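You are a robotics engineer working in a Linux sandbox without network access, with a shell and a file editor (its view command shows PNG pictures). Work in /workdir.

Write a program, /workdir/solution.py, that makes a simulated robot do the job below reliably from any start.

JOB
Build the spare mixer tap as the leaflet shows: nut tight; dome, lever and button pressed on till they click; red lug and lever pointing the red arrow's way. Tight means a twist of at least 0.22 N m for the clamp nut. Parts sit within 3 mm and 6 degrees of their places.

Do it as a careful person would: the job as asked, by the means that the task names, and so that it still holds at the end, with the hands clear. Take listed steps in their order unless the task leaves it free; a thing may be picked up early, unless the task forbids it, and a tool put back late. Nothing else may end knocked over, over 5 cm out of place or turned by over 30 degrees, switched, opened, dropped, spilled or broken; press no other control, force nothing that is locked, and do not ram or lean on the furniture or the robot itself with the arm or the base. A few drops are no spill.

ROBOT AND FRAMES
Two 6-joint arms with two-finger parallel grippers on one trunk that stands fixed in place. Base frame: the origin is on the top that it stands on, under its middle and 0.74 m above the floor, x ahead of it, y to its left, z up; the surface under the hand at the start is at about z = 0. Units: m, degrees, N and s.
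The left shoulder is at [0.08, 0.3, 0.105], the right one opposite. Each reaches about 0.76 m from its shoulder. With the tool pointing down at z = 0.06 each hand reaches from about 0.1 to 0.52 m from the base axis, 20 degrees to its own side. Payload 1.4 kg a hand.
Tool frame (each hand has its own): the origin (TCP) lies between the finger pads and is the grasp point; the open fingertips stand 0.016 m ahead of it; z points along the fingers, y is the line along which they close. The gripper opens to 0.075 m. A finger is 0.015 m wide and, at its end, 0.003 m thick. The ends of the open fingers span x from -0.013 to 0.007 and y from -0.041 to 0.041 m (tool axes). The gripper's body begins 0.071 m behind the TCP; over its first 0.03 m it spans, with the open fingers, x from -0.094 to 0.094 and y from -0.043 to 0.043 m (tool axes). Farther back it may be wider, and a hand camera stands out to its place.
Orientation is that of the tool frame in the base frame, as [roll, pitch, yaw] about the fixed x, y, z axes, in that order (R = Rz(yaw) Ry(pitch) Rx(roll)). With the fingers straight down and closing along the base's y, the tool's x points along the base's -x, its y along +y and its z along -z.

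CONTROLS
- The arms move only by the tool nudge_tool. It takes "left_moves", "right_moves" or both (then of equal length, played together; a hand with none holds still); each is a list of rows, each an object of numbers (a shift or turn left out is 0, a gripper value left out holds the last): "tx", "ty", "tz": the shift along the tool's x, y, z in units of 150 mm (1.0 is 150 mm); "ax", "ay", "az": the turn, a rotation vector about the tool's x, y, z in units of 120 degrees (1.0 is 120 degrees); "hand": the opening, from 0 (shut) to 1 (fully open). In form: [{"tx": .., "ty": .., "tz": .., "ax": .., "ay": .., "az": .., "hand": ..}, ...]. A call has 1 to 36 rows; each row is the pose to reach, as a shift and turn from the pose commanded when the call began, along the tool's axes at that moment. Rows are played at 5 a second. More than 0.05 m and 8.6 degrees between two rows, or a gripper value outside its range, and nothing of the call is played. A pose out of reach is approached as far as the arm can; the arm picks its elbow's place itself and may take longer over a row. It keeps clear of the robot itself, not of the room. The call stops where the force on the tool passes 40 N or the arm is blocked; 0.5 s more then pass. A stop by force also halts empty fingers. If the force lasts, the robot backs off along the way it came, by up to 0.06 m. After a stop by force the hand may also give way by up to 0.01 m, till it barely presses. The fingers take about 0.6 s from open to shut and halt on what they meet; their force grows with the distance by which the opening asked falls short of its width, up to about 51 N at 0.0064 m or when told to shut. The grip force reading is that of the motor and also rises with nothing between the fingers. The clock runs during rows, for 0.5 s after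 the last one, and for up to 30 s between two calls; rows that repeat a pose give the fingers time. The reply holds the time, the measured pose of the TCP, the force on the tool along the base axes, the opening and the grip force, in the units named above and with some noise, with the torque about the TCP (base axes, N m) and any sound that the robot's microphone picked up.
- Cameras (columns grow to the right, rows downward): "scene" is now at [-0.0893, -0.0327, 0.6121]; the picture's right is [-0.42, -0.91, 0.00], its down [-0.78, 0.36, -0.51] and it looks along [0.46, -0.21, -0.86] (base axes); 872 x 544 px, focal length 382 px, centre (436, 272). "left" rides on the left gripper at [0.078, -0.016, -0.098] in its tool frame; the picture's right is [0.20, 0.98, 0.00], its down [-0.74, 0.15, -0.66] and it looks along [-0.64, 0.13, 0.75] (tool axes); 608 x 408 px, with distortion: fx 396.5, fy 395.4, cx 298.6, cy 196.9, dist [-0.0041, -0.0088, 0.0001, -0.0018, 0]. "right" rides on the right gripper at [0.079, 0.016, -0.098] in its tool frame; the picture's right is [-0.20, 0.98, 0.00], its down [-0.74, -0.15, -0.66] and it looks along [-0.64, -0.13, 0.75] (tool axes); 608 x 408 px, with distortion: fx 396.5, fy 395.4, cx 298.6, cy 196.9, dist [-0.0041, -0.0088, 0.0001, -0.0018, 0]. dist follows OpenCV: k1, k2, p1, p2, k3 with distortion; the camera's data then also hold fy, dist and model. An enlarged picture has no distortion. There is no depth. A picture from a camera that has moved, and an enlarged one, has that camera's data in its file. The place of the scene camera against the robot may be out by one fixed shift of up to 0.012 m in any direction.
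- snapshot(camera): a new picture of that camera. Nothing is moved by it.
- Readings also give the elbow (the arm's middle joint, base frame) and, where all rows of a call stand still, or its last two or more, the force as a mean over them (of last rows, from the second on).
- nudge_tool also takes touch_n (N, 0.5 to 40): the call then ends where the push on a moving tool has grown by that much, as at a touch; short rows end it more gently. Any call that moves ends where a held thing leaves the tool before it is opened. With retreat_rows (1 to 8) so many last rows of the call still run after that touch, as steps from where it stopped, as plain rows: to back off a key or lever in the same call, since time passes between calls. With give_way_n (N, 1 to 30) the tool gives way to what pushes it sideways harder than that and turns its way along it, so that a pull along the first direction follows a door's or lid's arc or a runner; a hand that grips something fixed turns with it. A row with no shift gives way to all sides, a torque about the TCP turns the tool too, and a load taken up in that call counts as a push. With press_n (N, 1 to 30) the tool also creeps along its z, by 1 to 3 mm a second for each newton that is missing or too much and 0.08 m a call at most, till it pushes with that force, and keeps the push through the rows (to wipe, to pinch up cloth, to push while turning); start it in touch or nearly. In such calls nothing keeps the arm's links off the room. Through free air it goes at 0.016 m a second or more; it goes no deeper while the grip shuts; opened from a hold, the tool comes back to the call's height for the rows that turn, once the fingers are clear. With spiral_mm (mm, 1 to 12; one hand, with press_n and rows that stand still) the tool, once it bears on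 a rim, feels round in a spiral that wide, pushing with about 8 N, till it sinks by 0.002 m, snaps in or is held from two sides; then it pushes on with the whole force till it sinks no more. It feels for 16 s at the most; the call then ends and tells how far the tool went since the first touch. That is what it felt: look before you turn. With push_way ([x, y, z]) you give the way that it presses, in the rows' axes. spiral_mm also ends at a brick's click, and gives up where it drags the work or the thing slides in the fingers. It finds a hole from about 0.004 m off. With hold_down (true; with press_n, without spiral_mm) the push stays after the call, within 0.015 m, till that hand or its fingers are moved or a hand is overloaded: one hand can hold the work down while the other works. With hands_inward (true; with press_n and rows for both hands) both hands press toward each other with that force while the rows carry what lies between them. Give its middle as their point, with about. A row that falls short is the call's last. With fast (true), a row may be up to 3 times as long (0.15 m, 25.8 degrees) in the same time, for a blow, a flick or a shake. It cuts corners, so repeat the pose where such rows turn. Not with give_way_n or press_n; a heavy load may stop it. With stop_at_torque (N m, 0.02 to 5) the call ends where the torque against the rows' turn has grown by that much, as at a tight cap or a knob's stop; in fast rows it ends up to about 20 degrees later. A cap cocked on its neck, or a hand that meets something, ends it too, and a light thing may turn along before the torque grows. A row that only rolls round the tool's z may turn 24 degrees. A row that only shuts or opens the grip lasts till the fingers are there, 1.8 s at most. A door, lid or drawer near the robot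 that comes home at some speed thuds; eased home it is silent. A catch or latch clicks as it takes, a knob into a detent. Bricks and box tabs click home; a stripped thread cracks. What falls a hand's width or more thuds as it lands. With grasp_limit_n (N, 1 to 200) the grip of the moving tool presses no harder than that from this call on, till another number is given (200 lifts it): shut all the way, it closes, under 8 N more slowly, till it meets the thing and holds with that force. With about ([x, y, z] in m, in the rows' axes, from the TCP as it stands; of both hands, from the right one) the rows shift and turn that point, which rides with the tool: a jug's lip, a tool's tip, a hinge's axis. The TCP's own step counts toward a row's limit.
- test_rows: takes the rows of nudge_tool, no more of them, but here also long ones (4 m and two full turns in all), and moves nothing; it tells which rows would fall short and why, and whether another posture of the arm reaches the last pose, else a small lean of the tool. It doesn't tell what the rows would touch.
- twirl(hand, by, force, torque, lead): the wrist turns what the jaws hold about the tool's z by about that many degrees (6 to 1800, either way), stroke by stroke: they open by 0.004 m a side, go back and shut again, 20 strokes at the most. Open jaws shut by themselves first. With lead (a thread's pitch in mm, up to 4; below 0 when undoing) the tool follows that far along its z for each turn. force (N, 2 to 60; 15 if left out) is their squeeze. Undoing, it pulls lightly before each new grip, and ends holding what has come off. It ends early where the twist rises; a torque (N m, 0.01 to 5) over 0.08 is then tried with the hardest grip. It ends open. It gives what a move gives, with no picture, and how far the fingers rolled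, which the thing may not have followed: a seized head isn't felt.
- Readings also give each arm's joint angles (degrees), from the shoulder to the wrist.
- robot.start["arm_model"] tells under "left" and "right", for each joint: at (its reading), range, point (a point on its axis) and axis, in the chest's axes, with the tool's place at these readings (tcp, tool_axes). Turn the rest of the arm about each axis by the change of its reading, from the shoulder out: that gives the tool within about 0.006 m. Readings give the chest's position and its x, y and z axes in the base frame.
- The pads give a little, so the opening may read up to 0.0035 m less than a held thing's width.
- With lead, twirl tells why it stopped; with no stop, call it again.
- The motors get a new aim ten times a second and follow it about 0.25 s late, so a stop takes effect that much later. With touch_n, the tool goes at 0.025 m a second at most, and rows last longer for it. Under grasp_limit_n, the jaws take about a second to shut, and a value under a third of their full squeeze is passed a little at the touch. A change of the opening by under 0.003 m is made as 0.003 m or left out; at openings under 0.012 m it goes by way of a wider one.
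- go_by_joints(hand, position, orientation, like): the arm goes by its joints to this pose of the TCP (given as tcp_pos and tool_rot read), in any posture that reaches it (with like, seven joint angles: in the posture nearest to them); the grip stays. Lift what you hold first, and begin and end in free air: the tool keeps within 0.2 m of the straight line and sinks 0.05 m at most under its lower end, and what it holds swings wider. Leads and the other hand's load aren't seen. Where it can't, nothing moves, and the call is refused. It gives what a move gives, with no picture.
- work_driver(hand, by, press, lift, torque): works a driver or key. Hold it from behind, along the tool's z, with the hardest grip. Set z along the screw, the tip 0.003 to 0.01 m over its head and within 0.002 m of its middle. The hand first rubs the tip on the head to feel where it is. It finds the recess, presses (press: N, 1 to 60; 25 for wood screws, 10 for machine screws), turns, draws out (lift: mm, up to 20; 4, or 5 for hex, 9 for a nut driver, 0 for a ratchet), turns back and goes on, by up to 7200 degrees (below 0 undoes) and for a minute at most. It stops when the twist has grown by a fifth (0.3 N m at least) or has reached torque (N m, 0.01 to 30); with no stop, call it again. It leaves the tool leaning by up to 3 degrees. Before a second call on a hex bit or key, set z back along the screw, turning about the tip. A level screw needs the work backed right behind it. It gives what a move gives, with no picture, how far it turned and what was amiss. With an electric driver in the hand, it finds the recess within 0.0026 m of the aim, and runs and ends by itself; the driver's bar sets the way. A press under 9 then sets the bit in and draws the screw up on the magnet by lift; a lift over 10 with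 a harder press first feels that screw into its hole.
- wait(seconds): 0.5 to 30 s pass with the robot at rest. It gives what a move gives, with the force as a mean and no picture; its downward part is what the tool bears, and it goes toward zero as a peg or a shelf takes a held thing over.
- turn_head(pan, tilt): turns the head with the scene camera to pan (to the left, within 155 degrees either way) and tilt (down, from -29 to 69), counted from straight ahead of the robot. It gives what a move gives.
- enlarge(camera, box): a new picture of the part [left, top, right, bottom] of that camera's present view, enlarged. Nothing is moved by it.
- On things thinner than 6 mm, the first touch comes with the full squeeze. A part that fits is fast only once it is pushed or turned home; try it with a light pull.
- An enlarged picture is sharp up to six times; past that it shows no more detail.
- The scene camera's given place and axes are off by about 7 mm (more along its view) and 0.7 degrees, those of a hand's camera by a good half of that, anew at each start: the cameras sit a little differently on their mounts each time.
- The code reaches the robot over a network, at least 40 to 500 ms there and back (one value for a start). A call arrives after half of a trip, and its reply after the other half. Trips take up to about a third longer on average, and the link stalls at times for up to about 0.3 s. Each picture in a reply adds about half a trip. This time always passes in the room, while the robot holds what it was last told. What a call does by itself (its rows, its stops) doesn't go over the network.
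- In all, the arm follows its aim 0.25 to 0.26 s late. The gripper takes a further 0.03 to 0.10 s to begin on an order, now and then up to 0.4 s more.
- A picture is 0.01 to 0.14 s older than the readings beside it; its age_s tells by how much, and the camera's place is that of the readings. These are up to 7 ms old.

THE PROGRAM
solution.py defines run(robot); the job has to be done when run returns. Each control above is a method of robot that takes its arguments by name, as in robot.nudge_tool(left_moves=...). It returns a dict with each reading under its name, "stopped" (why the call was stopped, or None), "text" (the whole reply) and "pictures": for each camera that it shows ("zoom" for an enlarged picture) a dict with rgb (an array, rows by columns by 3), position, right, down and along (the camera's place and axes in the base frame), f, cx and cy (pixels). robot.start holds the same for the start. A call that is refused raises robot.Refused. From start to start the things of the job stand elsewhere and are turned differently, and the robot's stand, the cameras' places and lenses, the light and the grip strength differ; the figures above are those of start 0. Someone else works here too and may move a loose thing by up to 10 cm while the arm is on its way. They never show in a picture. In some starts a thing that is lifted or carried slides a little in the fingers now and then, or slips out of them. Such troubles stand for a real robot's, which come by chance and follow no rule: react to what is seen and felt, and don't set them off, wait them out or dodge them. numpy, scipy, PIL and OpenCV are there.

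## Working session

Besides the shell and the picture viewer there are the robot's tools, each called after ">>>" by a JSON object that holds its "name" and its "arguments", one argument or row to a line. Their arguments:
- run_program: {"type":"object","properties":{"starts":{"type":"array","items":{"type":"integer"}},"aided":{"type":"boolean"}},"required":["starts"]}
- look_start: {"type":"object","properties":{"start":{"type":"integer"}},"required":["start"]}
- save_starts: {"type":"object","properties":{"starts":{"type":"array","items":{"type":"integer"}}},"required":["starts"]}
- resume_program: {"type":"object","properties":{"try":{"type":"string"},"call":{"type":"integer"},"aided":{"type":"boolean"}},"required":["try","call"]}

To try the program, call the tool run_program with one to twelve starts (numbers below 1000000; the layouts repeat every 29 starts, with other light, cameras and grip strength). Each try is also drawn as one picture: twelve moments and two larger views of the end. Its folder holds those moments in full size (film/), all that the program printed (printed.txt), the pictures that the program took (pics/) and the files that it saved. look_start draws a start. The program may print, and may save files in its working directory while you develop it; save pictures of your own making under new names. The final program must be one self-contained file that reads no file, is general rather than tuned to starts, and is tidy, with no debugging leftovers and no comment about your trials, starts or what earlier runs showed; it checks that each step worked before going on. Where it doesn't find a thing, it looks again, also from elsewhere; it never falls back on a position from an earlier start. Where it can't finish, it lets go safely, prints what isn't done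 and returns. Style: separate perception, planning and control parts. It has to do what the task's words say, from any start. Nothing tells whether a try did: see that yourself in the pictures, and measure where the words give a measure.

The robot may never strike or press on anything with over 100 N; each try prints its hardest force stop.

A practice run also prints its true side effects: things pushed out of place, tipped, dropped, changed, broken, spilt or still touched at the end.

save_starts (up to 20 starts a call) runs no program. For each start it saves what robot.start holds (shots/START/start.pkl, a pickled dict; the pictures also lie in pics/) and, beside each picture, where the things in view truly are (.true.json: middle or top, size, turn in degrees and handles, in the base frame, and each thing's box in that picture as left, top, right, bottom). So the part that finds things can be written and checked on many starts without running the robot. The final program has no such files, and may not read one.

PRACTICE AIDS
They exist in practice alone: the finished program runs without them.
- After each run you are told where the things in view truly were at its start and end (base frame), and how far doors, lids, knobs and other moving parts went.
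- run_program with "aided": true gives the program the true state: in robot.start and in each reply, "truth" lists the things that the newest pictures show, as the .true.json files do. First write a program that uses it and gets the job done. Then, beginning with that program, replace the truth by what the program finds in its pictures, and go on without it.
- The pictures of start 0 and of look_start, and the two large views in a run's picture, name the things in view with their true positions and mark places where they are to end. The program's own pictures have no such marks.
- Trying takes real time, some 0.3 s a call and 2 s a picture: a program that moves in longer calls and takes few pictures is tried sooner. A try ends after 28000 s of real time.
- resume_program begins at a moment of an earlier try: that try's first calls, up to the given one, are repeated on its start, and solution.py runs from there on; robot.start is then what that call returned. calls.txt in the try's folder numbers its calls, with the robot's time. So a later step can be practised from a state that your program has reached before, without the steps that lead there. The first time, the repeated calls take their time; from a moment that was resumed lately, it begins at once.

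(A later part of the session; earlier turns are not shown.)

```bash
cd /workdir; cat src/e_locating.py src/f_planning.py
```

```text
# ======================================================================================
# PERCEPTION: exact poses of the fingers, the tap and the parts in a hand camera's view
# ======================================================================================

POST_MARK = shift(z=0.08)


def best_of(fits):
    return max(fits, key=lambda fit: fit.count * fit.support)


def find_mount(told, views):
    """Pose of a hand's camera in its tool frame, from (view, opening) pairs that show the fingers."""
    fingers = [(view, fingers_at(opening)) for view, opening in views]

    def scene(count):
        return lambda x: [(view, mesh, inv(moved(told, x))) for view, mesh in fingers[:count]]

    spread = [0.004] * 3 + [0.006] * 3
    rough = best_of(Fit(scene(1), spread, start=[0, 0, depth, 0, 0, 0]).slide(24).settle(12)
                    for depth in (-0.004, 0, 0.004))
    fine = Fit(scene(len(fingers)), spread, start=rough.x).settle(8)
    return moved(told, fine.x) if fine.support > 0.3 else told


def sight_board(view, board, blockers, rough):
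    """The board's pose in the camera's frame and the fit, where the camera's own pose is in doubt."""
    guess = inv(view.T) @ board.T

    def scene(x):
        return [(view, BOARD.mesh, twist(x) @ guess)]

    spread = [0.008] * 3 + [0.04] * 3
    fit = best_of(Fit(scene, spread, blockers, start=[0, 0, 0, 0, 0, roll]).slide(70 if rough else 30).settle(10)
                  for roll in ((-0.08, -0.04, 0, 0.04, 0.08) if rough else (-0.02, 0.02)))
    return twist(fit.x) @ guess, fit


def locate(view, mesh, T, spread, blockers, reach, turns_=(0,)):
    """Pose of a thing that lies within about reach of T, and the fit; turns_ are yaws to start from."""
    back = inv(view.T)
    pixels = reach * view.focal[0] / norm(T[:3, 3] - view.T[:3, 3])

    def scene(x):
        return [(view, mesh, back @ moved(T, x))]

    fit = best_of(Fit(scene, spread, blockers, start=[0, 0, 0, 0, 0, yaw]).slide(pixels).settle(max(6, pixels / 4))
                  for yaw in turns_)
    return moved(T, fit.x), fit


def surroundings(T, shape, reach):
    """Points that span the part of a thing near its axis, and some room round it."""
    near = shape.skin[np.linalg.norm(shape.skin[:, :2], axis=1) < 0.075]
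    return (apply(T, near)[:, None] + np.vstack([np.eye(3), -np.eye(3)]) * reach).reshape(-1, 3)


def locate_held(view, shape, held, mount, opening, reach, blockers=()):
    """Pose in the tool's frame of a part between the fingers, and the fit."""
    tool, pivot = inv(mount), pose(FINGERTIP * 0.6)
    pixels = reach * view.focal[0] / norm(mount[:3, 3])

    def pose_at(x):
        return pivot @ twist(x) @ inv(pivot) @ held

    def scene(x):
        return [(view, shape.mesh, tool @ pose_at(x))]

    spread, blockers = [reach / 2, 0.0005, reach / 2, 0.02, 0.12, 0.03], [(fingers_at(opening), tool), *blockers]
    fit = Fit(scene, spread, blockers).slide(pixels).settle(max(6, pixels / 2))
    if fit.support < 0.85:
        swings = (-0.2, -0.12, -0.06, 0.06, 0.12, 0.2) + ((-0.4, -0.3, 0.3, 0.4) if fit.support < 0.6 else ())
        fit = best_of([fit] + [Fit(scene, spread, blockers, start=[0, 0, 0, 0, swing, 0]).slide(pixels)
                               .settle(max(6, pixels / 2)) for swing in swings])
    return pose_at(fit.x), fit


# ======================================================================================
# PLANNING: the room, free paths through it, and the grasps with which a part gets home
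# ======================================================================================

FAR = 0.05
BACK_OFF = 0.045
HOVER = 0.008
ROBOT_SOLIDS = [disc(58, 0, 70), disc(30, 0, 700)]
FINGERTIP_BALLS = np.r_[(BALL_FINGER != 0) & (HAND_BALLS[:, 2] > -0.01), np.zeros(len(LINK_BALLS), bool)]


def distance(solids, points, radii=0.0):
    """Gap between each ball and the nearest solid, FAR at the most."""
    flat = points.reshape(-1, 3).astype(np.float32)
    reach = FAR + np.max(radii)
    gaps = np.full(len(flat), reach, np.float32)
    if not len(flat):
        return gaps.reshape(points.shape[:-1])
    columns, low, high = flat.T.copy(), flat.min(0), flat.max(0)
    for T, half, rounding in solids:
        middle, size = T[:3, 3], np.abs(T[:3, :3]) @ half + reach
        if (middle + size < low).any() or (middle - size > high).any():
            continue
        near = np.flatnonzero(np.abs(columns[0] - middle[0]) < size[0])
        for axis in (1, 2):
            near = near[np.abs(columns[axis, near] - middle[axis]) < size[axis]]
        x, y, z = (np.abs((flat[near] - middle) @ T[:3, :3]) - (half - (rounding, rounding, 0))).T
        side = np.hypot(np.maximum(x, 0), np.maximum(y, 0)) + np.minimum(np.maximum(x, y), 0) - rounding
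        gap = np.hypot(np.maximum(side, 0), np.maximum(z, 0)) + np.minimum(np.maximum(side, z), 0)
        gaps[near] = np.minimum(gaps[near], gap)
    return np.minimum(gaps.reshape(points.shape[:-1]) - radii, FAR)


def carried(T, points):
    """The points (n x 3) under each pose of a stack."""
    return points @ np.swapaxes(T[..., :3, :3], -1, -2) + T[..., None, :3, 3]


class Thing:
    """A shape at a pose; fitted once it is part of the tap."""

    def __init__(self, shape, T):
        self.shape, self.T, self.fitted = shape, T, False

    def solids(self):
        return placed(self.shape.solids, self.T)

    def middle(self):
        return apply(self.T, self.shape.middle)


class Room:
    """What is known to stand on the table, the walls round it, and where the arms are."""

    def __init__(self):
        self.things, self.walls, self.arms, self.postures = [], [], {}, {}
        self.mat = None

    def all(self, shape):
        return [thing for thing in self.things if thing.shape is shape]

    def solids(self, without=(), fitted=True):
        return ROBOT_SOLIDS + self.walls + [solid for thing in self.things if thing not in without
                                            and (fitted or not thing.fitted) for solid in thing.solids()]

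    def arm_solids(self, side, q):
        centres, radii = self.arms[side].balls(q, FULL_OPENING)
        chosen = np.r_[0, np.flatnonzero(BALL_FINGER < 0)[0], np.flatnonzero(radii > 0.02)]
        return [(pose(c), np.full(3, max(r, 0.04)), max(r, 0.04)) for c, r in zip(centres[chosen], radii[chosen])] \
            + placed([disc(55, -105, 40), block(-38, 38, -102, 102, -105, -95)], self.arms[side].base)

    def space(self, side, without=(), other=None):
        """The free space of one arm, with the other one where it is or at the given joints."""
        idle = "left" if side == "right" else "right"
        others = self.arm_solids(idle, self.postures[idle] if other is None else other)
        return Space(self.arms[side], self.solids(without) + others, self.solids(without, fitted=False) + others)


class Space:
    """Collision tests for one arm."""

    def __init__(self, arm, solids, loose):
        self.arm, self.loose = arm, loose
        self.solids = solids + placed([block(-38, 38, -102, 102, -105, -98)], arm.base)
        self.column = placed([disc(46, -105, 50)], arm.base)

    def gaps(self, q, opening):
        """Gap of each ball of hand and links to the room, the table and the arm's own column."""
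        centres, radii = self.arm.balls(q, opening)
        gaps = np.minimum(distance(self.solids, centres, radii), centres[..., 2] - radii)
        hand = len(HAND_BALLS)
        wary = radii[:hand] + np.where(HAND_BALLS[:, 0] > 0.08, 0.018, 0)
        gaps[..., :hand] = np.minimum(gaps[..., :hand], distance(self.column, centres[..., :hand, :], wary))
        return gaps

    def load_gap(self, T, shape, solids=None):
        """Least gap of a shape at these poses."""
        centres = carried(T, shape.skin)
        return distance((self.solids if solids is None else solids) + self.column, centres).min(-1)

    def crowding(self, q, opening):
        """Cost of standing at these joints: nothing in free air, infinite in collision."""
        gaps = self.gaps(q, opening)
        cost = (np.clip(1 - gaps / np.where(FINGERTIP_BALLS, 0.005, 0.014), 0, 1) ** 2 *
                np.where(FINGERTIP_BALLS, 0.25, 1.5)).sum(-1)
        return np.where((gaps > np.where(FINGERTIP_BALLS, -0.0004, 0.002)).all(-1), cost, np.inf)

    def clearance(self, q, opening, load):
        gap = self.gaps(q, opening).min(-1)
        if load is not None:
            shape, held = load
            T = self.arm.tool(q) @ held
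            gap = np.minimum(gap, np.minimum(self.load_gap(T, shape), carried(T, shape.skin)[..., 2].min(-1)))
        return gap

    def path(self, start, goal, opening, load=None, margin=0.022):
        """Corner points of a free way between two sets of joints, or None."""
        ends = np.array([start, goal])
        end_gaps, end_points = self.clearance(ends, opening, load), self.arm.tool(ends)[:, :3, 3]

        def free(q):
            away = np.linalg.norm(self.arm.tool(q)[:, None, :3, 3] - end_points, axis=2)
            needed = np.minimum(margin, (0.7 * np.maximum(end_gaps, 0) + np.minimum(end_gaps, 0) + 0.2 * away).min(1))
            return self.clearance(q, opening, load) >= needed - 0.0005

        def passable(a, b):
            return free(np.linspace(a, b, 3 + int(np.abs(a - b).max() / 0.02))).all()

        if passable(start, goal):
            return [start, goal]
        chance = np.random.default_rng(0)
        for count, scatter in ((250, 0.25), (700, 0.5)):
            share = np.clip(chance.uniform(-0.4, 1.4, (count, 1)), 0, 1)
            size = scatter * chance.uniform(0.15, 1.2, (count, 1))
            nodes = start + share * (goal - start) + size * (chance.normal(size=(count, 6)) * (0.7, 1, 1, 1, 0.6, 1)
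                                                             - (0, 0.6, 0.2, 0.2, 0, 0))
            nodes = nodes[self.arm.margin(nodes) > 2 * DEG]
            nodes = np.vstack([ends, nodes[free(nodes)][:160]])
            lengths = np.linalg.norm((nodes[:, None] - nodes) * (1.3, 1.3, 1, 0.7, 0.7, 0.5), axis=2) + 0.12
            checked = set()
            for _ in range(400):
                before = dijkstra(lengths, indices=0, return_predecessors=True)[1]
                if before[1] < 0:
                    break
                chain = [1]
                while chain[-1]:
                    chain.append(before[chain[-1]])
                for a, b in zip(chain, chain[1:]):
                    if (a, b) not in checked and not passable(nodes[a], nodes[b]):
                        lengths[a, b] = lengths[b, a] = np.inf
                        break
                    checked.add((a, b))
                else:
                    return list(nodes[chain[::-1]])
        return self.path(start, goal, opening, load, margin / 2) if margin > 0.008 else None

    def posture_cost(self, stations):
        """Cost of tool poses that follow each other: stations are (stack of poses, opening or None)."""
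        joints = [self.arm.joints(T) for T, _ in stations]
        margin = np.min([self.arm.margin(q) for q in joints], axis=0)
        cost = np.where(margin > 2 * DEG, 3 * np.clip(1 - margin / (10 * DEG), 0, 1) ** 2, np.inf)
        cost += 0.3 * np.nan_to_num(joints[0][:, 5] / 2) ** 2
        for q, (_, opening) in zip(joints, stations):
            if opening is not None:
                alive = np.isfinite(cost)
                cost[alive] += self.crowding(q[alive], opening[alive]) / 2
        return cost


def opened(width):
    return np.minimum(width + 0.016, FULL_OPENING)


class Grasps:
    """Tool poses in a part's frame; grasps of one family differ only by the part's own symmetry."""

    def __init__(self, shape, rows):
        T, width, cost, family = (np.array(column) for column in zip(*rows))
        balls = HAND_BALLS[:, :3] + np.multiply.outer(np.multiply.outer(width + 0.002, BALL_FINGER), (0, 0.5, 0))
        gaps = distance(shape.solids, balls @ np.swapaxes(T[:, :3, :3], 1, 2) + T[:, None, :3, 3], HAND_BALLS[:, 3])
        keep = (gaps > np.where(BALL_FINGER != 0, -0.0005, 0.006)).all(1)
        self.T, self.width, self.cost = T[keep], width[keep], cost[keep]
        self.family = np.unique(family[keep], return_inverse=True)[1]
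        self.first = np.unique(self.family, return_index=True)[1]
        mouth = -np.einsum("nji,nj->ni", self.T[:, :3, :3], self.T[:, :3, 3]) - (0.079, 0, -0.098)
        slope = np.arctan2(-mouth[:, 0], mouth[:, 2])
        self.sees_mouth = (slope > 24 * DEG) & (slope < 58 * DEG) & (np.abs(mouth[:, 1]) < 0.45 * mouth[:, 2])


def pinch(heading, lean, lowest, x=0.0, y=0.0):
    """Tool pose with the fingertips' middle over (x, y) and their lowest corner at that height (millimetres)."""
    return shift(x * MM, y * MM, (lowest + 5.7 * abs(math.sin(lean))) * MM) @ tool_axes(heading, lean) @ pose(-FINGERTIP)


LEANS = np.arange(-15, 41, 5) * DEG
HEADINGS = np.arange(0, 360, 10) * DEG


def lean_cost(lean):
    return ((lean - 15 * DEG) / (25 * DEG)) ** 2 * 0.6


def round_grasps(shape, width, lowest, symmetric=True):
    return Grasps(shape, [(pinch(h, lean, lowest), width * MM, lean_cost(lean), i if symmetric else i * 100 + k)
                          for i, lean in enumerate(LEANS) for k, h in enumerate(HEADINGS)])


def plate_grasps(shape, width, lowest):
    return Grasps(shape, [(turn_z(flip) @ pinch(90 * DEG, lean, lowest, y=-behind), width * MM,
                           lean_cost(lean) + behind / 40, i * 100 + behind)
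                          for i, lean in enumerate(LEANS) for behind in (0, 20, 35) for flip in (0, math.pi)])


def stem_grasps():
    rows = [(pinch(k * 90 * DEG, lean, 34), (7.0 if k % 2 else 10.2) * MM, lean_cost(lean) + 0.3 * (1 - k % 2))
            for lean in LEANS for k in range(4)]
    return Grasps(CARTRIDGE, [row + (k,) for k, row in enumerate(rows)])


def spout_grasps():
    rows = [(pinch(h * DEG, lean * DEG, 10), 49.2 * MM, 0.3 * abs(math.sin(h * DEG)) * 4)
            for h in (-20, -10, 0, 10, 20, 160, 170, 180, 190, 200) for lean in range(-30, 71, 5)]
    for x, z, radius in ((48, 40.3, 11.6), (70, 59, 12.1), (92, 78.5, 12.8)):
        for flip in (0, math.pi):
            for roll in range(-90, 91, 15):
                for lean in range(-40, 51, 10):
                    T = shift(x * MM, 0, z * MM) @ turn_y(-40.5 * DEG) @ turn_x(roll * DEG)
                    rows.append((T @ pinch(flip, lean * DEG, -14), 2 * radius * MM, 1.0 + abs(roll) / 60))
    return Grasps(SPOUT, [row + (k,) for k, row in enumerate(rows)])


class Step:
    """One picture of the leaflet: heights (mm) are those of the part's origin as it starts to go on, and at home."""

    def __init__(self, shape, grasps, entry, home, yaws, squeeze, release=0.0, rest=np.eye(4)):
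        self.shape, self.grasps, self.entry, self.home, self.yaws = shape, grasps, entry * MM, home * MM, np.array(yaws)
        self.squeeze, self.release, self.rest = squeeze, release * MM, rest

    def targets(self, board):
        return np.array([board @ shift(z=self.home + self.release) @ turn_z(yaw) for yaw in self.yaws])

    def yaw_costs(self):
        return np.abs(wrap(self.yaws)) * (0.8 if self.shape is SPOUT else 0)


def leaflet_steps():
    rings = round_grasps(RING, 48, 1.0)
    lying = shift(z=12.3 * MM) @ turn_y(30 * DEG)
    return [Step(GASKET, plate_grasps(GASKET, 56, -2.5), POST_TOP, DECK, (0, math.pi), 20, release=3.5),
            Step(PLATE, plate_grasps(PLATE, 55, -1.0), POST_TOP, DECK + 4, (0, math.pi), 50),
            Step(RING, rings, POST_TOP, DECK + 15, HEADINGS, 25, release=1),
            Step(SPOUT, spout_grasps(), POST_TOP, DECK + 23, HEADINGS, 60, rest=lying),
            Step(RING, rings, POST_TOP, DECK + 64.4, HEADINGS, 25, release=1),
            Step(CARTRIDGE, stem_grasps(), POST_TOP, 101.5, (0,), 30),
            Step(NUT, round_grasps(NUT, 43, 4.0), 153, 122, HEADINGS, 30),
            Step(DOME, round_grasps(DOME, 50, 4.0), 153, 113.5, HEADINGS, 60),
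            Step(LEVER, round_grasps(LEVER, 36, 3.0, symmetric=False), 153, 140.5, (0,), 60),
            Step(BUTTON, round_grasps(BUTTON, 17, 1.2), 169.5, 162.5, HEADINGS, 60)]


def lift_of(T):
    """How far a thing is raised straight up: off its peg if it sits on one."""
    return 0.055 if T[2, 3] > 0.011 and T[2, 2] > 0.98 else 0.025


def taking_costs(space, T, grasps, chosen):
    """Cost of taking (or setting down) a thing at pose T with each chosen grasp."""
    at, width = T @ grasps.T[chosen], grasps.width[chosen]
    return space.posture_cost([(at, opened(width)), (at @ shift(z=-BACK_OFF / 2), opened(width)),
                               (at @ shift(z=-BACK_OFF), opened(width)), (raised(at, lift_of(T)), width)])


def fitting_costs(space, step, board, grips, widths):
    """Cost of fitting a part held by each grip (tool in the part's frame), for each of the step's yaws."""
    targets = step.targets(board)
    rise = step.entry + HOVER - step.home - step.release
    gap = np.minimum(space.load_gap(targets, step.shape, space.loose),
                     space.load_gap(raised(targets, rise), step.shape, space.loose))
    extra = step.yaw_costs() + np.where(gap > 0.006, 2 * np.clip(1 - gap / 0.04, 0, 1) ** 2, np.inf)
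    at, width = (targets[None] @ grips[:, None]).reshape(-1, 4, 4), np.repeat(widths, len(targets))
    cost = space.posture_cost([(at, opened(width)), (raised(at, rise), width), (raised(at, rise / 2), width),
                               (at @ shift(z=-BACK_OFF), opened(width))])
    return cost.reshape(len(grips), -1) + extra


def free_spots(room, thing, rest):
    """Poses on the mat at which the thing could be set down, and how cramped each is."""
    turns_ = [turn_z(a) @ rest for a in (HEADINGS[::3] if thing.shape in (SPOUT, CARTRIDGE, LEVER) else [0])]
    spots = np.array([shift(x, y) @ turned for x in np.arange(0.12, 0.55, 0.035) for y in np.arange(-0.65, 0.65, 0.035)
                      for turned in turns_])
    skins = carried(spots, thing.shape.skin)
    bases = [solid for arm in room.arms.values() for solid in placed([block(-60, 60, -110, 110, -105, 50)], arm.base)]
    gap = distance(room.solids([thing]) + bases, skins).min(1)
    on_mat = (skins[:, :, :2] @ room.mat[:, :2].T + room.mat[:, 2] < -0.04).all((1, 2))
    keep = (gap > 0.018) & on_mat
    return spots[keep], 2 * (1 - gap[keep] / FAR) ** 2


class Carry:
    """Which arm takes a part with which grasp, and the spot at which it is set down if it can't go home at once."""

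    def __init__(self, cost, side, grasp, spot=None):
        self.cost, self.side, self.grasp, self.spot = cost, side, grasp, spot


def plan_carry(room, thing, step, board, parked, banned=()):
    """The cheapest way home for a part: at once, or by way of a spot on the mat. None if there is none."""
    grasps, spaces, takes, fits, plans = step.grasps, {}, {}, {}, []
    for side, idle in (("left", "right"), ("right", "left")):
        spaces[side] = space = room.space(side, [thing], parked[idle])
        takes[side] = grasps.cost + taking_costs(space, thing.T, grasps, slice(None))
        takes[side][[grasp for who, grasp in banned if who == side]] = np.inf
        fits[side] = np.full(len(grasps.first), np.inf)
        first = grasps.first[grasps.sees_mouth[grasps.first]]
        fits[side][grasps.family[first]] = fitting_costs(space, step, board, grasps.T[first], grasps.width[first]).min(1)
        total = takes[side] + fits[side][grasps.family]
        plans.append(Carry(total.min(), side, int(total.argmin())))
    if min(plan.cost for plan in plans) > 5.5 and thing.shape not in (GASKET, PLATE):
        plans += plan_relays(room, thing, step, spaces, takes, fits)
    best = min(plans, key=lambda plan: plan.cost)
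    return best if np.isfinite(best.cost) else None


def plan_relays(room, thing, step, spaces, takes, fits):
    grasps = step.grasps
    spots, cramped = free_spots(room, thing, step.rest)
    low = carried(step.rest @ grasps.T, HAND_BALLS[:, :3])[:, :, 2].min(1) < 0.0005
    legs = []
    for leg, count in (("down", 40), ("up", 40)):
        options = {}
        for side, space in spaces.items():
            if leg == "down":
                by_family = np.full(len(grasps.first), np.inf)
                np.minimum.at(by_family, grasps.family, takes[side])
            else:
                by_family = fits[side] + grasps.cost[grasps.first]
            cost = np.where(low, np.inf, by_family[grasps.family])
            if len(grasps.first) < 20:
                cost[np.arange(len(cost)) % 3 > 0] = np.inf
            chosen = np.argsort(cost)[:min(count, np.isfinite(cost).sum())]
            if len(chosen):
                at = (spots[:, None] @ grasps.T[chosen]).reshape(-1, 4, 4)
                reach = space.posture_cost([(at, None), (raised(at, 0.03), None)]).reshape(len(spots), -1)
                options[side] = chosen, cost[chosen], (reach + cost[chosen]).min(1)
        if not options:
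            return []
        legs.append(options)
    hopes = cramped + sum(np.min([hope for _, _, hope in options.values()], axis=0) for options in legs)
    hopes += np.linalg.norm(spots[:, :2, 3] - thing.T[:2, 3], axis=1)
    plans = []
    for k in np.argsort(hopes)[:min(150, np.isfinite(hopes).sum())]:
        if plans and min(plan.cost for plan in plans) < hopes[k] + 3.0:
            break
        best = []
        for options in legs:
            costs = [(cost + taking_costs(spaces[side], spots[k], grasps, chosen), side, chosen)
                     for side, (chosen, cost, _) in options.items()]
            best.append(min((c.min(), side, chosen[c.argmin()]) for c, side, chosen in costs))
        (down, side, grasp), (up, _, _) = best
        kin = np.flatnonzero(grasps.family == grasps.family[grasp])
        taken = kin[takes[side][kin].argmin()]
        plans.append(Carry(down + up + cramped[k] + 2.0, side, int(taken),
                           spots[k] @ grasps.T[grasp] @ inv(grasps.T[taken])))
    return plans


def next_board_view(space, board, start, seed):
    """Joints from which a view of the board tells most about the arm, for little travel."""
    arm, chance, count = space.arm, np.random.default_rng(seed), 6000
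    mark = (board.T @ POST_MARK)[:3, 3]
    toward = mark - arm.base[:3, 3]
    R = (turns(2, math.atan2(toward[1], toward[0]) + chance.uniform(-1.3, 1.3, count))
         @ turns(1, -chance.uniform(-0.3, 0.8, count)) @ np.diag([-1.0, 1, -1]) @ turns(2, chance.normal(0, 0.3, count)))
    rays = unit(np.c_[chance.uniform(-0.3, 0.3, count), chance.uniform(-0.35, 0.0, count), np.ones(count)])
    T = np.tile(np.eye(4), (count, 1, 1))
    T[:, :3, :3] = R
    T[:, :3, 3] = mark - np.einsum("nij,nj->ni", R, apply(arm.mount, rays * chance.uniform(0.17, 0.3, (count, 1))))
    q = arm.joints(T)
    q = q[arm.margin(q) > 4 * DEG][:600]
    q = q[space.gaps(q, FULL_OPENING).min(1) > (0.045 if len(arm.sightings) < 2 else 0.025)]
    rim = apply(board.T, BOARD.skin[np.abs(BOARD.skin[:, 2] - DECK * MM) < 1e-4])
    seen = carried(np.linalg.inv(arm.tool(q) @ arm.mount), rim)
    share = (np.abs(seen[..., :2]) < seen[..., 2:] * (0.72, 0.48)).all(-1).mean(1)
    if not len(q):
        raise Trouble("the board cannot be seen from anywhere")
    known = arm.sensitivity(np.array([s[0] for s in arm.sightings]).reshape(-1, 6), mark).reshape(-1, len(arm.x))
    J = arm.sensitivity(q, mark)
    gain = np.linalg.slogdet(np.eye(len(arm.x)) + known.T @ known + J.transpose(0, 2, 1) @ J)[1]
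    return q[np.argmax(gain - 0.8 * np.abs(q - start).max(1) + 12 * np.minimum(share, 0.75))]
```

```bash
cd /workdir; cat src/g_control.py src/h_skills.py; cat dev/hooks.py dev/common.py dev/exp1.py
```

```text
# ======================================================================================
# CONTROL: the robot's calls, and moving one hand along joint paths
# ======================================================================================

ROW_KEYS = ("tx", "ty", "tz", "ax", "ay", "az")
ROW_UNITS = np.array([0.15] * 3 + [120 * DEG] * 3)
ROW_SHIFT, ROW_TURN, ROWS_PER_CALL = 0.04, 7.2 * DEG, 24


class Trouble(Exception):
    """A step did not work out."""


class Rig:
    """The robot, with its newest readings."""

    def __init__(self, robot):
        self.robot, self.readings = robot, dict(robot.start)
        self.lenses = {name: View(picture) for name, picture in robot.start["pictures"].items()}

    def call(self, name, **arguments):
        try:
            reply = getattr(self.robot, name)(**arguments)
        except self.robot.Refused as refusal:
            raise Trouble(f"{name} was refused: {refusal}")
        self.readings.update(reply)
        return reply

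    def picture(self, camera, around=None):
        """A new view, enlarged round some points in the camera's frame if they are given."""
        if around is None:
            return View(self.call("snapshot", camera=camera)["pictures"][camera])
        lens = self.lenses[camera]
        size = np.array([lens.width, lens.height], float)
        uv = np.clip(lens.pixels(around.reshape(-1, 3)), 0, size)
        half = size / 2 * np.clip((np.ptp(uv, axis=0) / size).max(), 1 / 6, 1)
        middle = np.clip((uv.min(0) + uv.max(0)) / 2, half, size - half)
        box_ = [int(round(v)) for v in (*(middle - half), *(middle + half))]
        return View(self.call("enlarge", camera=camera, box=box_)["pictures"]["zoom"])


class Hand:
    """Moves one arm. Joints are as the robot reads them; poses are true ones, by the arm's model."""

    def __init__(self, rig, side, arm):
        self.rig, self.side, self.arm = rig, side, arm
        self.aim = self.read_pose()
        self.goal, self.trim = self.q(), np.zeros(6)
        self.weight, self.push = np.zeros(4), np.zeros(6)
        self.clicks = 0

    def reading(self, name):
        return np.array(self.rig.readings[f"{self.side}_{name}"], float)

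    def read_pose(self):
        return pose(self.reading("tcp_pos"),
                    Rotation.from_euler("xyz", self.reading("tool_rot"), degrees=True).as_matrix())

    def q(self):
        return inverse(inv(ARM_BASES[self.side]) @ self.read_pose(), stretch=True)

    def tool(self):
        return self.arm.tool(self.q())

    def camera(self):
        return self.tool() @ self.arm.mount

    def opening(self):
        return float(self.reading("opening"))

    def picture(self, around=None):
        """A new view from the hand's camera, enlarged round some points in the base frame."""
        view = self.rig.picture(self.side, None if around is None else apply(inv(self.camera()), around))
        view.T = self.camera()
        return view

    def nudge(self, poses, opening=None, **options):
        """One call through commanded poses; tells whether it ran to its end."""
        rows = [dict(zip(ROW_KEYS, map(float, untwist(inv(self.aim) @ T) / ROW_UNITS))) for T in poses]
        if opening is not None:
            for row in rows:
                row["hand"] = float(np.clip(opening / FULL_OPENING, 0, 1))
        reply = self.rig.call("nudge_tool", **{f"{self.side}_moves": rows}, **options)
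        self.clicks += "click" in reply["text"]
        if reply["stopped"] or "out of reach" in reply["text"]:
            self.aim, self.goal, self.trim, self.push = self.read_pose(), self.q(), np.zeros(6), np.zeros(6)
            return False
        self.aim = poses[-1]
        return True

    def command(self, q, push):
        """Joints to ask for so that the soft arm stands at q, bears its load and exerts the push
        (force and torque at the tool's origin, along the base's axes)."""
        T = forward(q + self.arm.zeros)[0]
        lift = self.weight[0] * UP
        wrench = push + np.r_[lift, np.cross(T[:3, :3] @ self.weight[1:], lift)]
        return q + self.trim + jacobian(q + self.arm.zeros, T[:3, 3]).T @ wrench / JOINT_STIFFNESS

    def follow(self, path, push=0.0, pace=1.0, hold=0, opening=None, **options):
        """Glides through a dense path of joints while the push changes evenly to the one given."""
        if np.isnan(path).any():
            raise Trouble("a pose is out of reach")
        pushes = np.linspace(self.push, push + np.zeros(6), len(path))
        commands = np.array([self.command(q, wrench) for q, wrench in zip(path, pushes)])
        T = np.concatenate([[inv(ARM_BASES[self.side]) @ self.aim], forward(commands)[0]])
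        commands = np.vstack([inverse(T[0], stretch=True), commands])
        turn = Rotation.from_matrix(T[1:, :3, :3] @ T[:-1, :3, :3].transpose(0, 2, 1)).magnitude()
        effort = np.maximum(np.linalg.norm(np.diff(T[:, :3, 3], axis=0), axis=1) / ROW_SHIFT, turn / ROW_TURN) / pace
        effort = np.r_[0, np.cumsum(effort + 1e-9)]
        count = math.ceil(effort[-1] + 1.6) if effort[-1] > 0.4 else 1
        speeds = np.minimum(1, np.minimum(0.5 * (np.arange(count) + 1), 0.3 * (count - np.arange(count))))
        marks = np.r_[np.cumsum(speeds) / speeds.sum(), np.ones(hold)] * effort[-1]
        poses = ARM_BASES[self.side] @ forward(np.array([np.interp(marks, effort, c) for c in commands.T]).T)[0]
        self.goal, self.push = path[-1], pushes[-1]
        calls = np.array_split(poses, math.ceil(len(poses) / ROWS_PER_CALL))
        return all(self.nudge(chunk, opening, **options) for chunk in calls)

    def through(self, corners, **options):
        self.trim = np.zeros(6)
        return self.follow(np.vstack([np.linspace(a, b, 25) for a, b in zip(corners, corners[1:])]), **options)

    def line(self, *targets, **options):
        """Moves the tool along straight lines through true poses."""
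        stops = [self.arm.tool(self.goal), *targets]
        poses = [moved(A, share * offset(A, B)) for A, B in zip(stops, targets) for share in np.linspace(0, 1, 12)]
        return self.follow(self.arm.joints(np.array(poses)), **options)

    def miss(self, point=np.zeros(3)):
        """How far a point of the tool, and the tool's axes, are from where they should be."""
        return offset(self.tool() @ pose(point), self.arm.tool(self.goal) @ pose(point))

    def settle(self, within, upright=None, point=FINGERTIP, tries=3):
        """Closes in on the goal in free air till a point of the tool is within a distance of it, level and upright."""
        for _ in range(tries):
            miss = self.miss(point)
            if max(norm(miss[:2]), 0.04 * norm(miss[3:])) < within and abs(miss[2]) < (upright or within):
                break
            self.trim = np.clip(self.trim + self.goal - self.q(), -3 * DEG, 3 * DEG)
            self.follow(self.goal[None], self.push, hold=1)

    def pressing(self, force, point, torque=(0, 0, 0)):
        """The push with which the hand exerts a force at a point, and a torque."""
        return np.r_[force, np.cross(point - self.arm.tool(self.goal)[:3, 3], force) + torque]

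    def fingers(self, opening, squeeze=None):
        """Opens or shuts the grip where it is."""
        options = {} if squeeze is None else {"grasp_limit_n": squeeze}
        self.nudge([self.aim], opening, **options)
        return self.opening()


# ======================================================================================
# CONTROL: the skills from which the job is put together
# ======================================================================================

PARKED = {"left": np.array([25, -42, 12, 80, 0, 0]) * DEG, "right": np.array([-25, -42, 12, 80, 0, 0]) * DEG}


class Worker:
    """The two hands in their room."""

    def __init__(self, robot):
        self.rig, self.room, self.hands, self.loads = Rig(robot), Room(), {}, {}
        for side in ARM_BASES:
            hand = self.hands[side] = Hand(self.rig, side, None)
            hand.arm = self.room.arms[side] = ArmModel(side, inv(hand.read_pose()) @ self.rig.lenses[side].told)
            self.room.postures[side] = hand.q()
        self.board = None

    def space(self, hand, without=()):
        self.room.postures = {side: other.q() for side, other in self.hands.items()}
        return self.room.space(hand.side, list(without) + [thing for thing, _ in self.loads.values()])

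    def travel(self, hand, goal, opening=None, margin=0.022):
        """Takes a hand and what it holds to these joints by a free way."""
        thing, held = self.loads.get(hand.side, (None, None))
        opening = hand.opening() if opening is None else opening
        corners = self.space(hand).path(hand.goal, goal, max(opening, hand.opening()),
                                        thing and (thing.shape, held), margin)
        if corners is None:
            raise Trouble("there is no free way")
        if not hand.through(corners, pace=0.8 if thing else 1.0, hold=1, opening=None if thing else opening):
            raise Trouble("the arm was stopped on its way")

    def park(self, hand):
        if np.abs(hand.goal - PARKED[hand.side]).max() > 2 * DEG:
            self.travel(hand, PARKED[hand.side])

    def blockers(self, hand, view, without=()):
        """The fingers and the things that may hide something in this view."""
        back = inv(view.T)
        near = [thing for thing in self.room.things if thing not in without
                and norm(thing.middle() - view.T[:3, 3]) < 0.25 + thing.shape.radius
                and all(thing is not load for load, _ in self.loads.values())]
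        return [(fingers_at(hand.opening()), inv(hand.arm.mount))] + [(t.shape.mesh, back @ t.T) for t in near]

    def calibrate(self, hand):
        """Finds the camera's mount from the fingers, and the arm's true geometry from views of the board."""
        arm, views = hand.arm, []
        for opening in (FULL_OPENING, 0.02):
            hand.fingers(opening)
            views.append((hand.picture(), hand.opening()))
        arm.seen_mount = find_mount(arm.seen_mount, views)
        arm.adopt(arm.x)
        for attempt in range(10):
            if len(arm.sightings) >= 5:
                return
            goal = next_board_view(self.space(hand), self.board, hand.goal, attempt)
            self.travel(hand, goal, FULL_OPENING, margin=0.022 if len(arm.sightings) > 1 else 0.05)
            view = hand.picture()
            seen, fit = sight_board(view, self.board, self.blockers(hand, view, [self.board]), len(arm.sightings) < 2)
            if fit.support > 0.4 and fit.count > 80:
                arm.learn(hand.q(), seen @ POST_MARK, self.board.T @ POST_MARK, SIGHTING_WEIGHTS)
        if len(arm.sightings) < 3:
            raise Trouble(f"the {hand.side} camera did not find the board")

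    def look_at(self, hand, thing, reach=0.012):
        """Looks closely at a loose thing and puts its pose right; tells whether it is there."""
        view = hand.picture(surroundings(thing.T, thing.shape, reach))
        shape = thing.shape
        tilt = 0.05 if shape is SPOUT else 0.006
        turns_ = {CARTRIDGE: (-0.5, 0, 0.5), LEVER: (-0.12, 0, 0.12)}.get(shape, (0,))
        yaw = {CARTRIDGE: 0.4, LEVER: 0.12, SPOUT: 0.05, GASKET: 0.04, PLATE: 0.04}.get(shape, 1e-4)
        T, fit = locate(view, shape.mesh, thing.T, [reach / 2, reach / 2, 0.002, tilt, tilt, yaw],
                        self.blockers(hand, view, [thing]), reach, turns_)
        if fit.support > 0.4:
            thing.T = T
        return fit.support > 0.4

    def take(self, hand, thing, grip, width, squeeze):
        """Picks a thing up with the tool at the pose grip in the thing's frame."""
        self.travel(hand, hand.arm.joints(thing.T @ grip @ shift(z=-BACK_OFF)), opened(width))
        before = thing.T
        if not self.look_at(hand, thing):
            raise Trouble(f"the {thing.shape.name} is not where it was")
        at = thing.T @ grip
        hand.line(at @ shift(z=-0.7 * BACK_OFF), at @ shift(z=-0.002), pace=0.6, hold=1)
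        hand.goal = hand.arm.joints(at)
        hand.trim += hand.arm.joints(at @ shift(z=-0.002)) - hand.q()
        hand.line(at, hold=1)
        hand.settle(0.8 * MM, tries=2)
        T = hand.tool()
        gap = hand.fingers(0.0, squeeze)
        if not -0.0045 < gap - width < 0.003:
            hand.fingers(opened(width))
            hand.line(at @ shift(z=-BACK_OFF))
            raise Trouble(f"the fingers did not close on the {thing.shape.name}")
        held = inv(T) @ thing.T
        held[1, 3] = inv(grip)[1, 3]
        self.loads[hand.side] = thing, held
        hand.weight = np.r_[thing.shape.weight, apply(held, thing.shape.balance)]
        hand.line(raised(at, lift_of(thing.T)), pace=0.4, hold=1)

    def look_at_load(self, hand, view=None, reach=0.005, blockers=()):
        """Measures how the part lies in the fingers; it may have slid, or swung about the line of the grip."""
        thing, held = self.loads[hand.side]
        if view is None:
            view = hand.picture(surroundings(hand.tool() @ held, thing.shape, 0.012))
        held, fit = locate_held(view, thing.shape, held, hand.arm.mount, hand.opening(), reach, blockers)
        if fit.support > 0.45:
            self.loads[hand.side] = thing, held
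        return fit

    def tap_mesh(self):
        return sum((thing.shape.mesh.at(inv(self.board.T) @ thing.T) for thing in self.room.things
                    if thing.fitted and thing is not self.board), BOARD.mesh)

    def look_at_fit(self, hand, height, reach):
        """Measures the held part and the tap in one view; returns the board's pose as it shows from here."""
        thing, held = self.loads[hand.side]
        tool, board, shape = hand.tool(), self.board.T, thing.shape
        mouth = (tool @ held)[:3, 3]
        size = 0.06 if shape in (GASKET, PLATE) else 0.034
        corners = np.vstack([np.eye(3), -np.eye(3)]) * size
        view = hand.picture(np.vstack([mouth + corners, apply(board, (0, 0, height - 0.02)) + corners]))
        back, fingers, tap = inv(view.T), (fingers_at(hand.opening()), inv(hand.arm.mount)), self.tap_mesh()
        mark = board @ shift(z=height)
        part_spread = [0.002, 0.0004, 0.002, 0.012, 0.06, 0.03]
        tap_spread = [0.0015] * 3 + [0.004] * 3

        def part(x):
            return view, shape.mesh, back @ tool @ moved(held, x)

        def body(x):
            return view, tap, back @ moved(mark, x) @ shift(z=-height)

        pixels = reach * view.focal[0] / norm(mouth - view.T[:3, 3])
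        first = Fit(lambda x: [part(x)], part_spread, [fingers, body(np.zeros(6))[1:]]).slide(pixels).settle(pixels / 2)
        second = Fit(lambda x: [body(x)], tap_spread, [fingers, part(first.x)[1:]]).slide(pixels).settle(pixels / 2)
        self.loads[hand.side] = thing, moved(held, first.x)
        return moved(mark, second.x) @ shift(z=-height), first, second

    def hover(self, hand, step):
        """Brings the held part exactly over its place; returns the part's pose at home."""
        thing, held = self.loads[hand.side]
        space = self.space(hand)
        costs = fitting_costs(space, step, self.board.T, inv(held)[None], np.array([hand.opening()]))[0]
        if not np.isfinite(costs.min()):
            raise Trouble(f"the {thing.shape.name} cannot be fitted as it is held")
        yaw = step.yaws[costs.argmin()]
        above = shift(z=step.entry + HOVER) @ turn_z(yaw)
        self.travel(hand, hand.arm.joints(self.board.T @ above @ inv(held)))
        for reach in (0.004, 0.002, 0.002, 0.002):
            board, first, second = self.look_at_fit(hand, step.entry, reach)
            held = self.loads[hand.side][1]
            miss = offset(hand.tool() @ held, board @ above)
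            if norm(miss[:2]) < 0.4 * MM and norm(miss[3:]) < 0.8 * DEG:
                break
            hand.settle(board @ above @ inv(held), within=0.3 * MM)
        return board @ shift(z=step.home) @ turn_z(yaw)

    def lower(self, hand, home, height, pace=0.25, force=0.0):
        """Lowers the held part to a height over its home; tells how far over its home it has got."""
        held = self.loads[hand.side][1]
        hand.line(raised(home, height) @ inv(held), pace=pace, lead=hand.lead_for(-force * UP, home[:3, 3]))
        return (hand.tool() @ held)[2, 3] - home[2, 3]

    def let_go(self, hand, width):
        thing, held = self.loads.pop(hand.side)
        thing.T = hand.tool() @ held
        hand.goal = hand.q()
        hand.line(hand.tool())
        hand.fingers(opened(width))
        hand.line(hand.tool() @ shift(z=-BACK_OFF), pace=0.6)
        return thing


# ---------------- development hooks ----------------
import pickle, base64, zlib, traceback, time
np.set_printoptions(precision=2, suppress=True, linewidth=200)
LOG = []; CALLS = [0]; FITS = []
SHAPES = {s.name: s for s in (BOARD, GASKET, PLATE, SPOUT, RING, CARTRIDGE, NUT, DOME, LEVER, BUTTON, STAND, LEAFLET, REST)}
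U6 = np.r_[[1e3] * 3, [1 / DEG] * 3]
_call = Rig.call
def _logged(self, name, **a):
    r = _call(self, name, **a); CALLS[0] += 1
    e = {k: v for k, v in r.items() if k != 'pictures'}
    LOG.append(dict(n=CALLS[0], name=name, args=a, r=e))
    for c, p in r.get('pictures', {}).items():
        q = dict(p); q['rgb'] = cv2.imencode('.webp', p['rgb'], [cv2.IMWRITE_WEBP_QUALITY, 101])[1]; LOG[-1]['pic'] = q
    x = [l for l in r['text'].split('\n') if l and not l.startswith(('left_', 'right_', 'chest', 'head', 'time', 'right joints', 'left joints', 'truth'))]
    if r['stopped'] or (x and name not in ('snapshot', 'enlarge')): print('  [%d %.1f] %s %s' % (CALLS[0], r['time_s'], r['stopped'], ' | '.join(x)[:300]))
    return r
Rig.call = _logged
_pic = Hand.picture
def _picture(self, around=None):
    v = _pic(self, around); v.n = CALLS[0]
    LOG[-1].update(C=v.T, side=self.side, mount=self.arm.mount, q=self.q(), opening=self.opening(), world=world_of(WORKER[0]))
    return v
Hand.picture = _picture
WORKER = [None]
def world_of(w):
    return dict(things=[(t.shape.name, t.T, t.fitted) for t in w.room.things],
                loads={s: (w.room.things.index(t), h) for s, (t, h) in w.loads.items()})
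def draw_fit(tag, *fits):
    view = fits[0].scene(fits[0].x)[0][0]; im = view.rgb.copy()
    for f in fits:
        for t, hits in zip(getattr(f, 'traces', []), getattr(f, 'hits', [])):
            for p, h in zip(t.uv, hits):
                cv2.circle(im, (int(p[0] * 8), int(p[1] * 8)), 9, (0, 255, 255) if h else (255, 0, 255), -1, cv2.LINE_AA, 3)
    cv2.putText(im, '%d %s %s' % (CALLS[0], tag, ' '.join('%.2f' % f.support for f in fits)), (4, 18), 0, .6, (255, 255, 0), 2)
    cv2.imwrite('fit_%03d_%s.jpg' % (CALLS[0], tag), im[:, :, ::-1])
def wrap_fn(name, after):
    f = globals()[name]
    def g(*a, **k):
        r = f(*a, **k); after(r, *a, **k); return r
    globals()[name] = g
def wrap_method(cls, name, after=None, before=None):
    f = getattr(cls, name)
    def g(*a, **k):
        if before: before(*a, **k)
        r = f(*a, **k)
        if after: after(r, *a, **k)
        return r
    setattr(cls, name, g)
def now(): return '[%d %.0fs]' % (CALLS[0], WORKER[0].rig.readings['time_s'])
wrap_fn('sight_board', lambda r, *a: (print(now(), 'board', '%.2f' % r[1].support, r[1].count, r[1].x * U6), draw_fit('board', r[1])))
wrap_fn('locate', lambda r, *a: (print(now(), 'locate', '%.2f' % r[1].support, r[1].count, r[1].x * U6), draw_fit('loc', r[1])))
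wrap_fn('find_mount', lambda r, told, views: print(now(), 'mount', offset(told, r) * U6))
def save_state(w, tag):
    st = dict(calls=CALLS[0], world=world_of(w), walls=w.room.walls, mat=w.room.mat, extra=getattr(w, 'memory', None),
              lenses={k: dict(v.__dict__, rgb=None, _slopes=None) for k, v in w.rig.lenses.items()},
              hands={s: ({k: v for k, v in h.__dict__.items() if k not in ('rig', 'arm')}, h.arm.__dict__) for s, h in w.hands.items()})
    pickle.dump(st, open('state_%03d_%s.pkl' % (CALLS[0], tag.replace(' ', '_')), 'wb'))
def load_state(w, blob):
    st = pickle.loads(zlib.decompress(base64.b64decode(blob))); CALLS[0] = st['calls']
    w.room.things = []
    for n, T, f in st['world']['things']:
        w.room.things.append(Thing(SHAPES[n], T)); w.room.things[-1].fitted = f
    w.loads = {s: (w.room.things[i], h) for s, (i, h) in st['world']['loads'].items()}
    w.room.walls, w.room.mat, w.board = st['walls'], st['mat'], w.room.all(BOARD)[0]
    if st['extra'] is not None: w.memory = st['extra']
    for k, d in st['lenses'].items():
        w.rig.lenses[k] = object.__new__(View); w.rig.lenses[k].__dict__.update(d)
    for s, (h, a) in st['hands'].items():
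        w.hands[s].__dict__.update(h); w.hands[s].arm.__dict__.update(a)
TRUE_SHAPES = {'mixer tap body': BOARD, 'deck gasket': GASKET, 'deck plate': PLATE, 'swivel spout': SPOUT, 'bearing ring': RING, 'tap cartridge': CARTRIDGE, 'clamp nut': NUT, 'dome cover': DOME, 'steel lever': LEVER, 'lever button': BUTTON, 'spout stand': STAND, 'leaflet': LEAFLET, 'plate rest': REST}
def truths(r):
    t = r.get('truth', []); return t['things'] if isinstance(t, dict) else t
def thing_of(t):
    sh = TRUE_SHAPES[t['name']]; yaw = t['yaw'] * DEG
    R = turn_z(yaw if sh in (STAND, REST) else yaw + 90 * DEG if sh is LEAFLET else yaw - 90 * DEG)
    mid = sh.middle
    if sh is SPOUT:
        mid = np.array([.0855, 0, .063]); R = R @ (turn_y(t['tilt'] * DEG) if t['tilt'] < 60 else turn_x(90 * DEG))
    T = pose(t['centre']) @ R @ pose(-mid)
    if sh is not SPOUT and t['tilt'] < 3: T[2, 3] = t['foot_top_z'][0]
    return Thing(sh, T)
def show_truth(w, name=None):
    r = w.rig.call('snapshot', camera='scene')
    for t in truths(r):
        if t['name'] in TRUE_SHAPES and (name is None or TRUE_SHAPES[t['name']].name == name): print('   truth', t['name'], t['centre'], t['yaw'], t['tilt'], t['foot_top_z'], {k: v for k, v in t.items() if k not in ('name', 'centre', 'yaw', 'tilt', 'foot_top_z', 'box', 'size')})
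def state(h, tag=''):
    print('  ', now(), tag, 'miss', offset(h.arm.tool(h.goal), h.tool()) * U6, 'F', h.reading('force'), 'M', h.reading('moment'), 'op %.1f' % (h.opening() * 1e3), h.reading('gripper_force'))
def dev_main(robot, body):
    w = WORKER[0] = Worker(robot)
    if STATE: load_state(w, STATE)
    try: body(w)
    except Exception: traceback.print_exc(file=__import__('sys').stdout)
    pickle.dump(LOG, open('log.pkl', 'wb'))
wrap_fn('locate_held',lambda r,*a:(print(now(),'held %.2f'%r[1].support,r[1].count,r[1].x*U6),draw_fit('held',r[1])))
wrap_method(Hand,'settle',lambda r,h,*a,**k:state(h,'settled'))
wrap_method(Hand,'fingers',lambda r,h,*a,**k:state(h,'fingers'))
def layout(w):
    out=[t for t in truths(w.rig.robot.start) if t['name'] in TRUE_SHAPES and abs(t['centre'][1])<.8]
    w.room.things=[thing_of(t) for t in out];w.board=w.room.all(BOARD)[0];w.board.fitted=True
    w.room.mat=np.array([(1,0,-.68),(0,1,-.65),(0,-1,-.7),(-1,0,-.1)])
def calib(w,h):
    w.calibrate(h);print(h.side,h.arm.x[:6]*U6,h.arm.zeros/DEG,h.arm.x[12:]*U6)
wrap_method(Worker,'look_at_fit',lambda r,w,h,*a:(print(now(),'fitlook %.2f %.2f'%(r[1].support,r[2].support),'part',r[1].x*U6,'tap',r[2].x*U6),draw_fit('fit',r[1],r[2])))
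wrap_method(Hand,'settle',lambda r,h,*a,**k:state(h,'settled'))
wrap_method(Hand,'fingers',lambda r,h,*a,**k:state(h,'fingers'))
wrap_method(Worker,'lower',lambda r,w,h,home,height,**k:state(h,'lower want %.1f got %.1f'%(height*1e3,r*1e3)))
def setup(w):
    out=[t for t in truths(w.rig.robot.start) if t['name'] in TRUE_SHAPES and abs(t['centre'][1])<.8]
    w.room.things=[thing_of(t) for t in out];w.board=w.room.all(BOARD)[0];w.board.fitted=True
    w.room.mat=np.array([(1,0,-.68),(0,1,-.65),(0,-1,-.7),(-1,0,-.1)])
    for h in w.hands.values(): w.park(h)
    for h in w.hands.values():
        w.calibrate(h);print(h.side,h.arm.x[:6]*U6,h.arm.zeros/DEG,h.arm.x[12:]*U6);w.park(h)
def fetch(w,step):
    thing=[t for t in w.room.all(step.shape) if not t.fitted][0]
    p=plan_carry(w.room,thing,step,w.board.T,PARKED);h=w.hands[p.side]
    print('==',step.shape.name,p.side,p.cost,p.spot is not None)
    for o in w.hands.values():
        if o is not h:w.park(o)
    width=step.grasps.width[p.grasp]
    w.take(h,thing,step.grasps.T[p.grasp],width,step.squeeze)
    return h,thing,width
def body(w):
    if not STATE: setup(w)
    for step in leaflet_steps()[sum(t.fitted for t in w.room.things)-1:6]:
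        save_state(w,step.shape.name)
        h,thing,width=fetch(w,step)
        home=w.hover(h,step)
        w.lower(h,home,step.entry-step.home-.006)
        w.lower(h,home,step.release+.003)
        w.lower(h,home,step.release,force=0 if step.release else 4)
        w.let_go(h,width);thing.fitted=True;thing.T=home
        h.picture(apply(w.board.T,[(0,0,.03),(0,0,.16)]))
        show_truth(w,step.shape.name)
    save_state(w,'end')
def run(robot): dev_main(robot,body)
```

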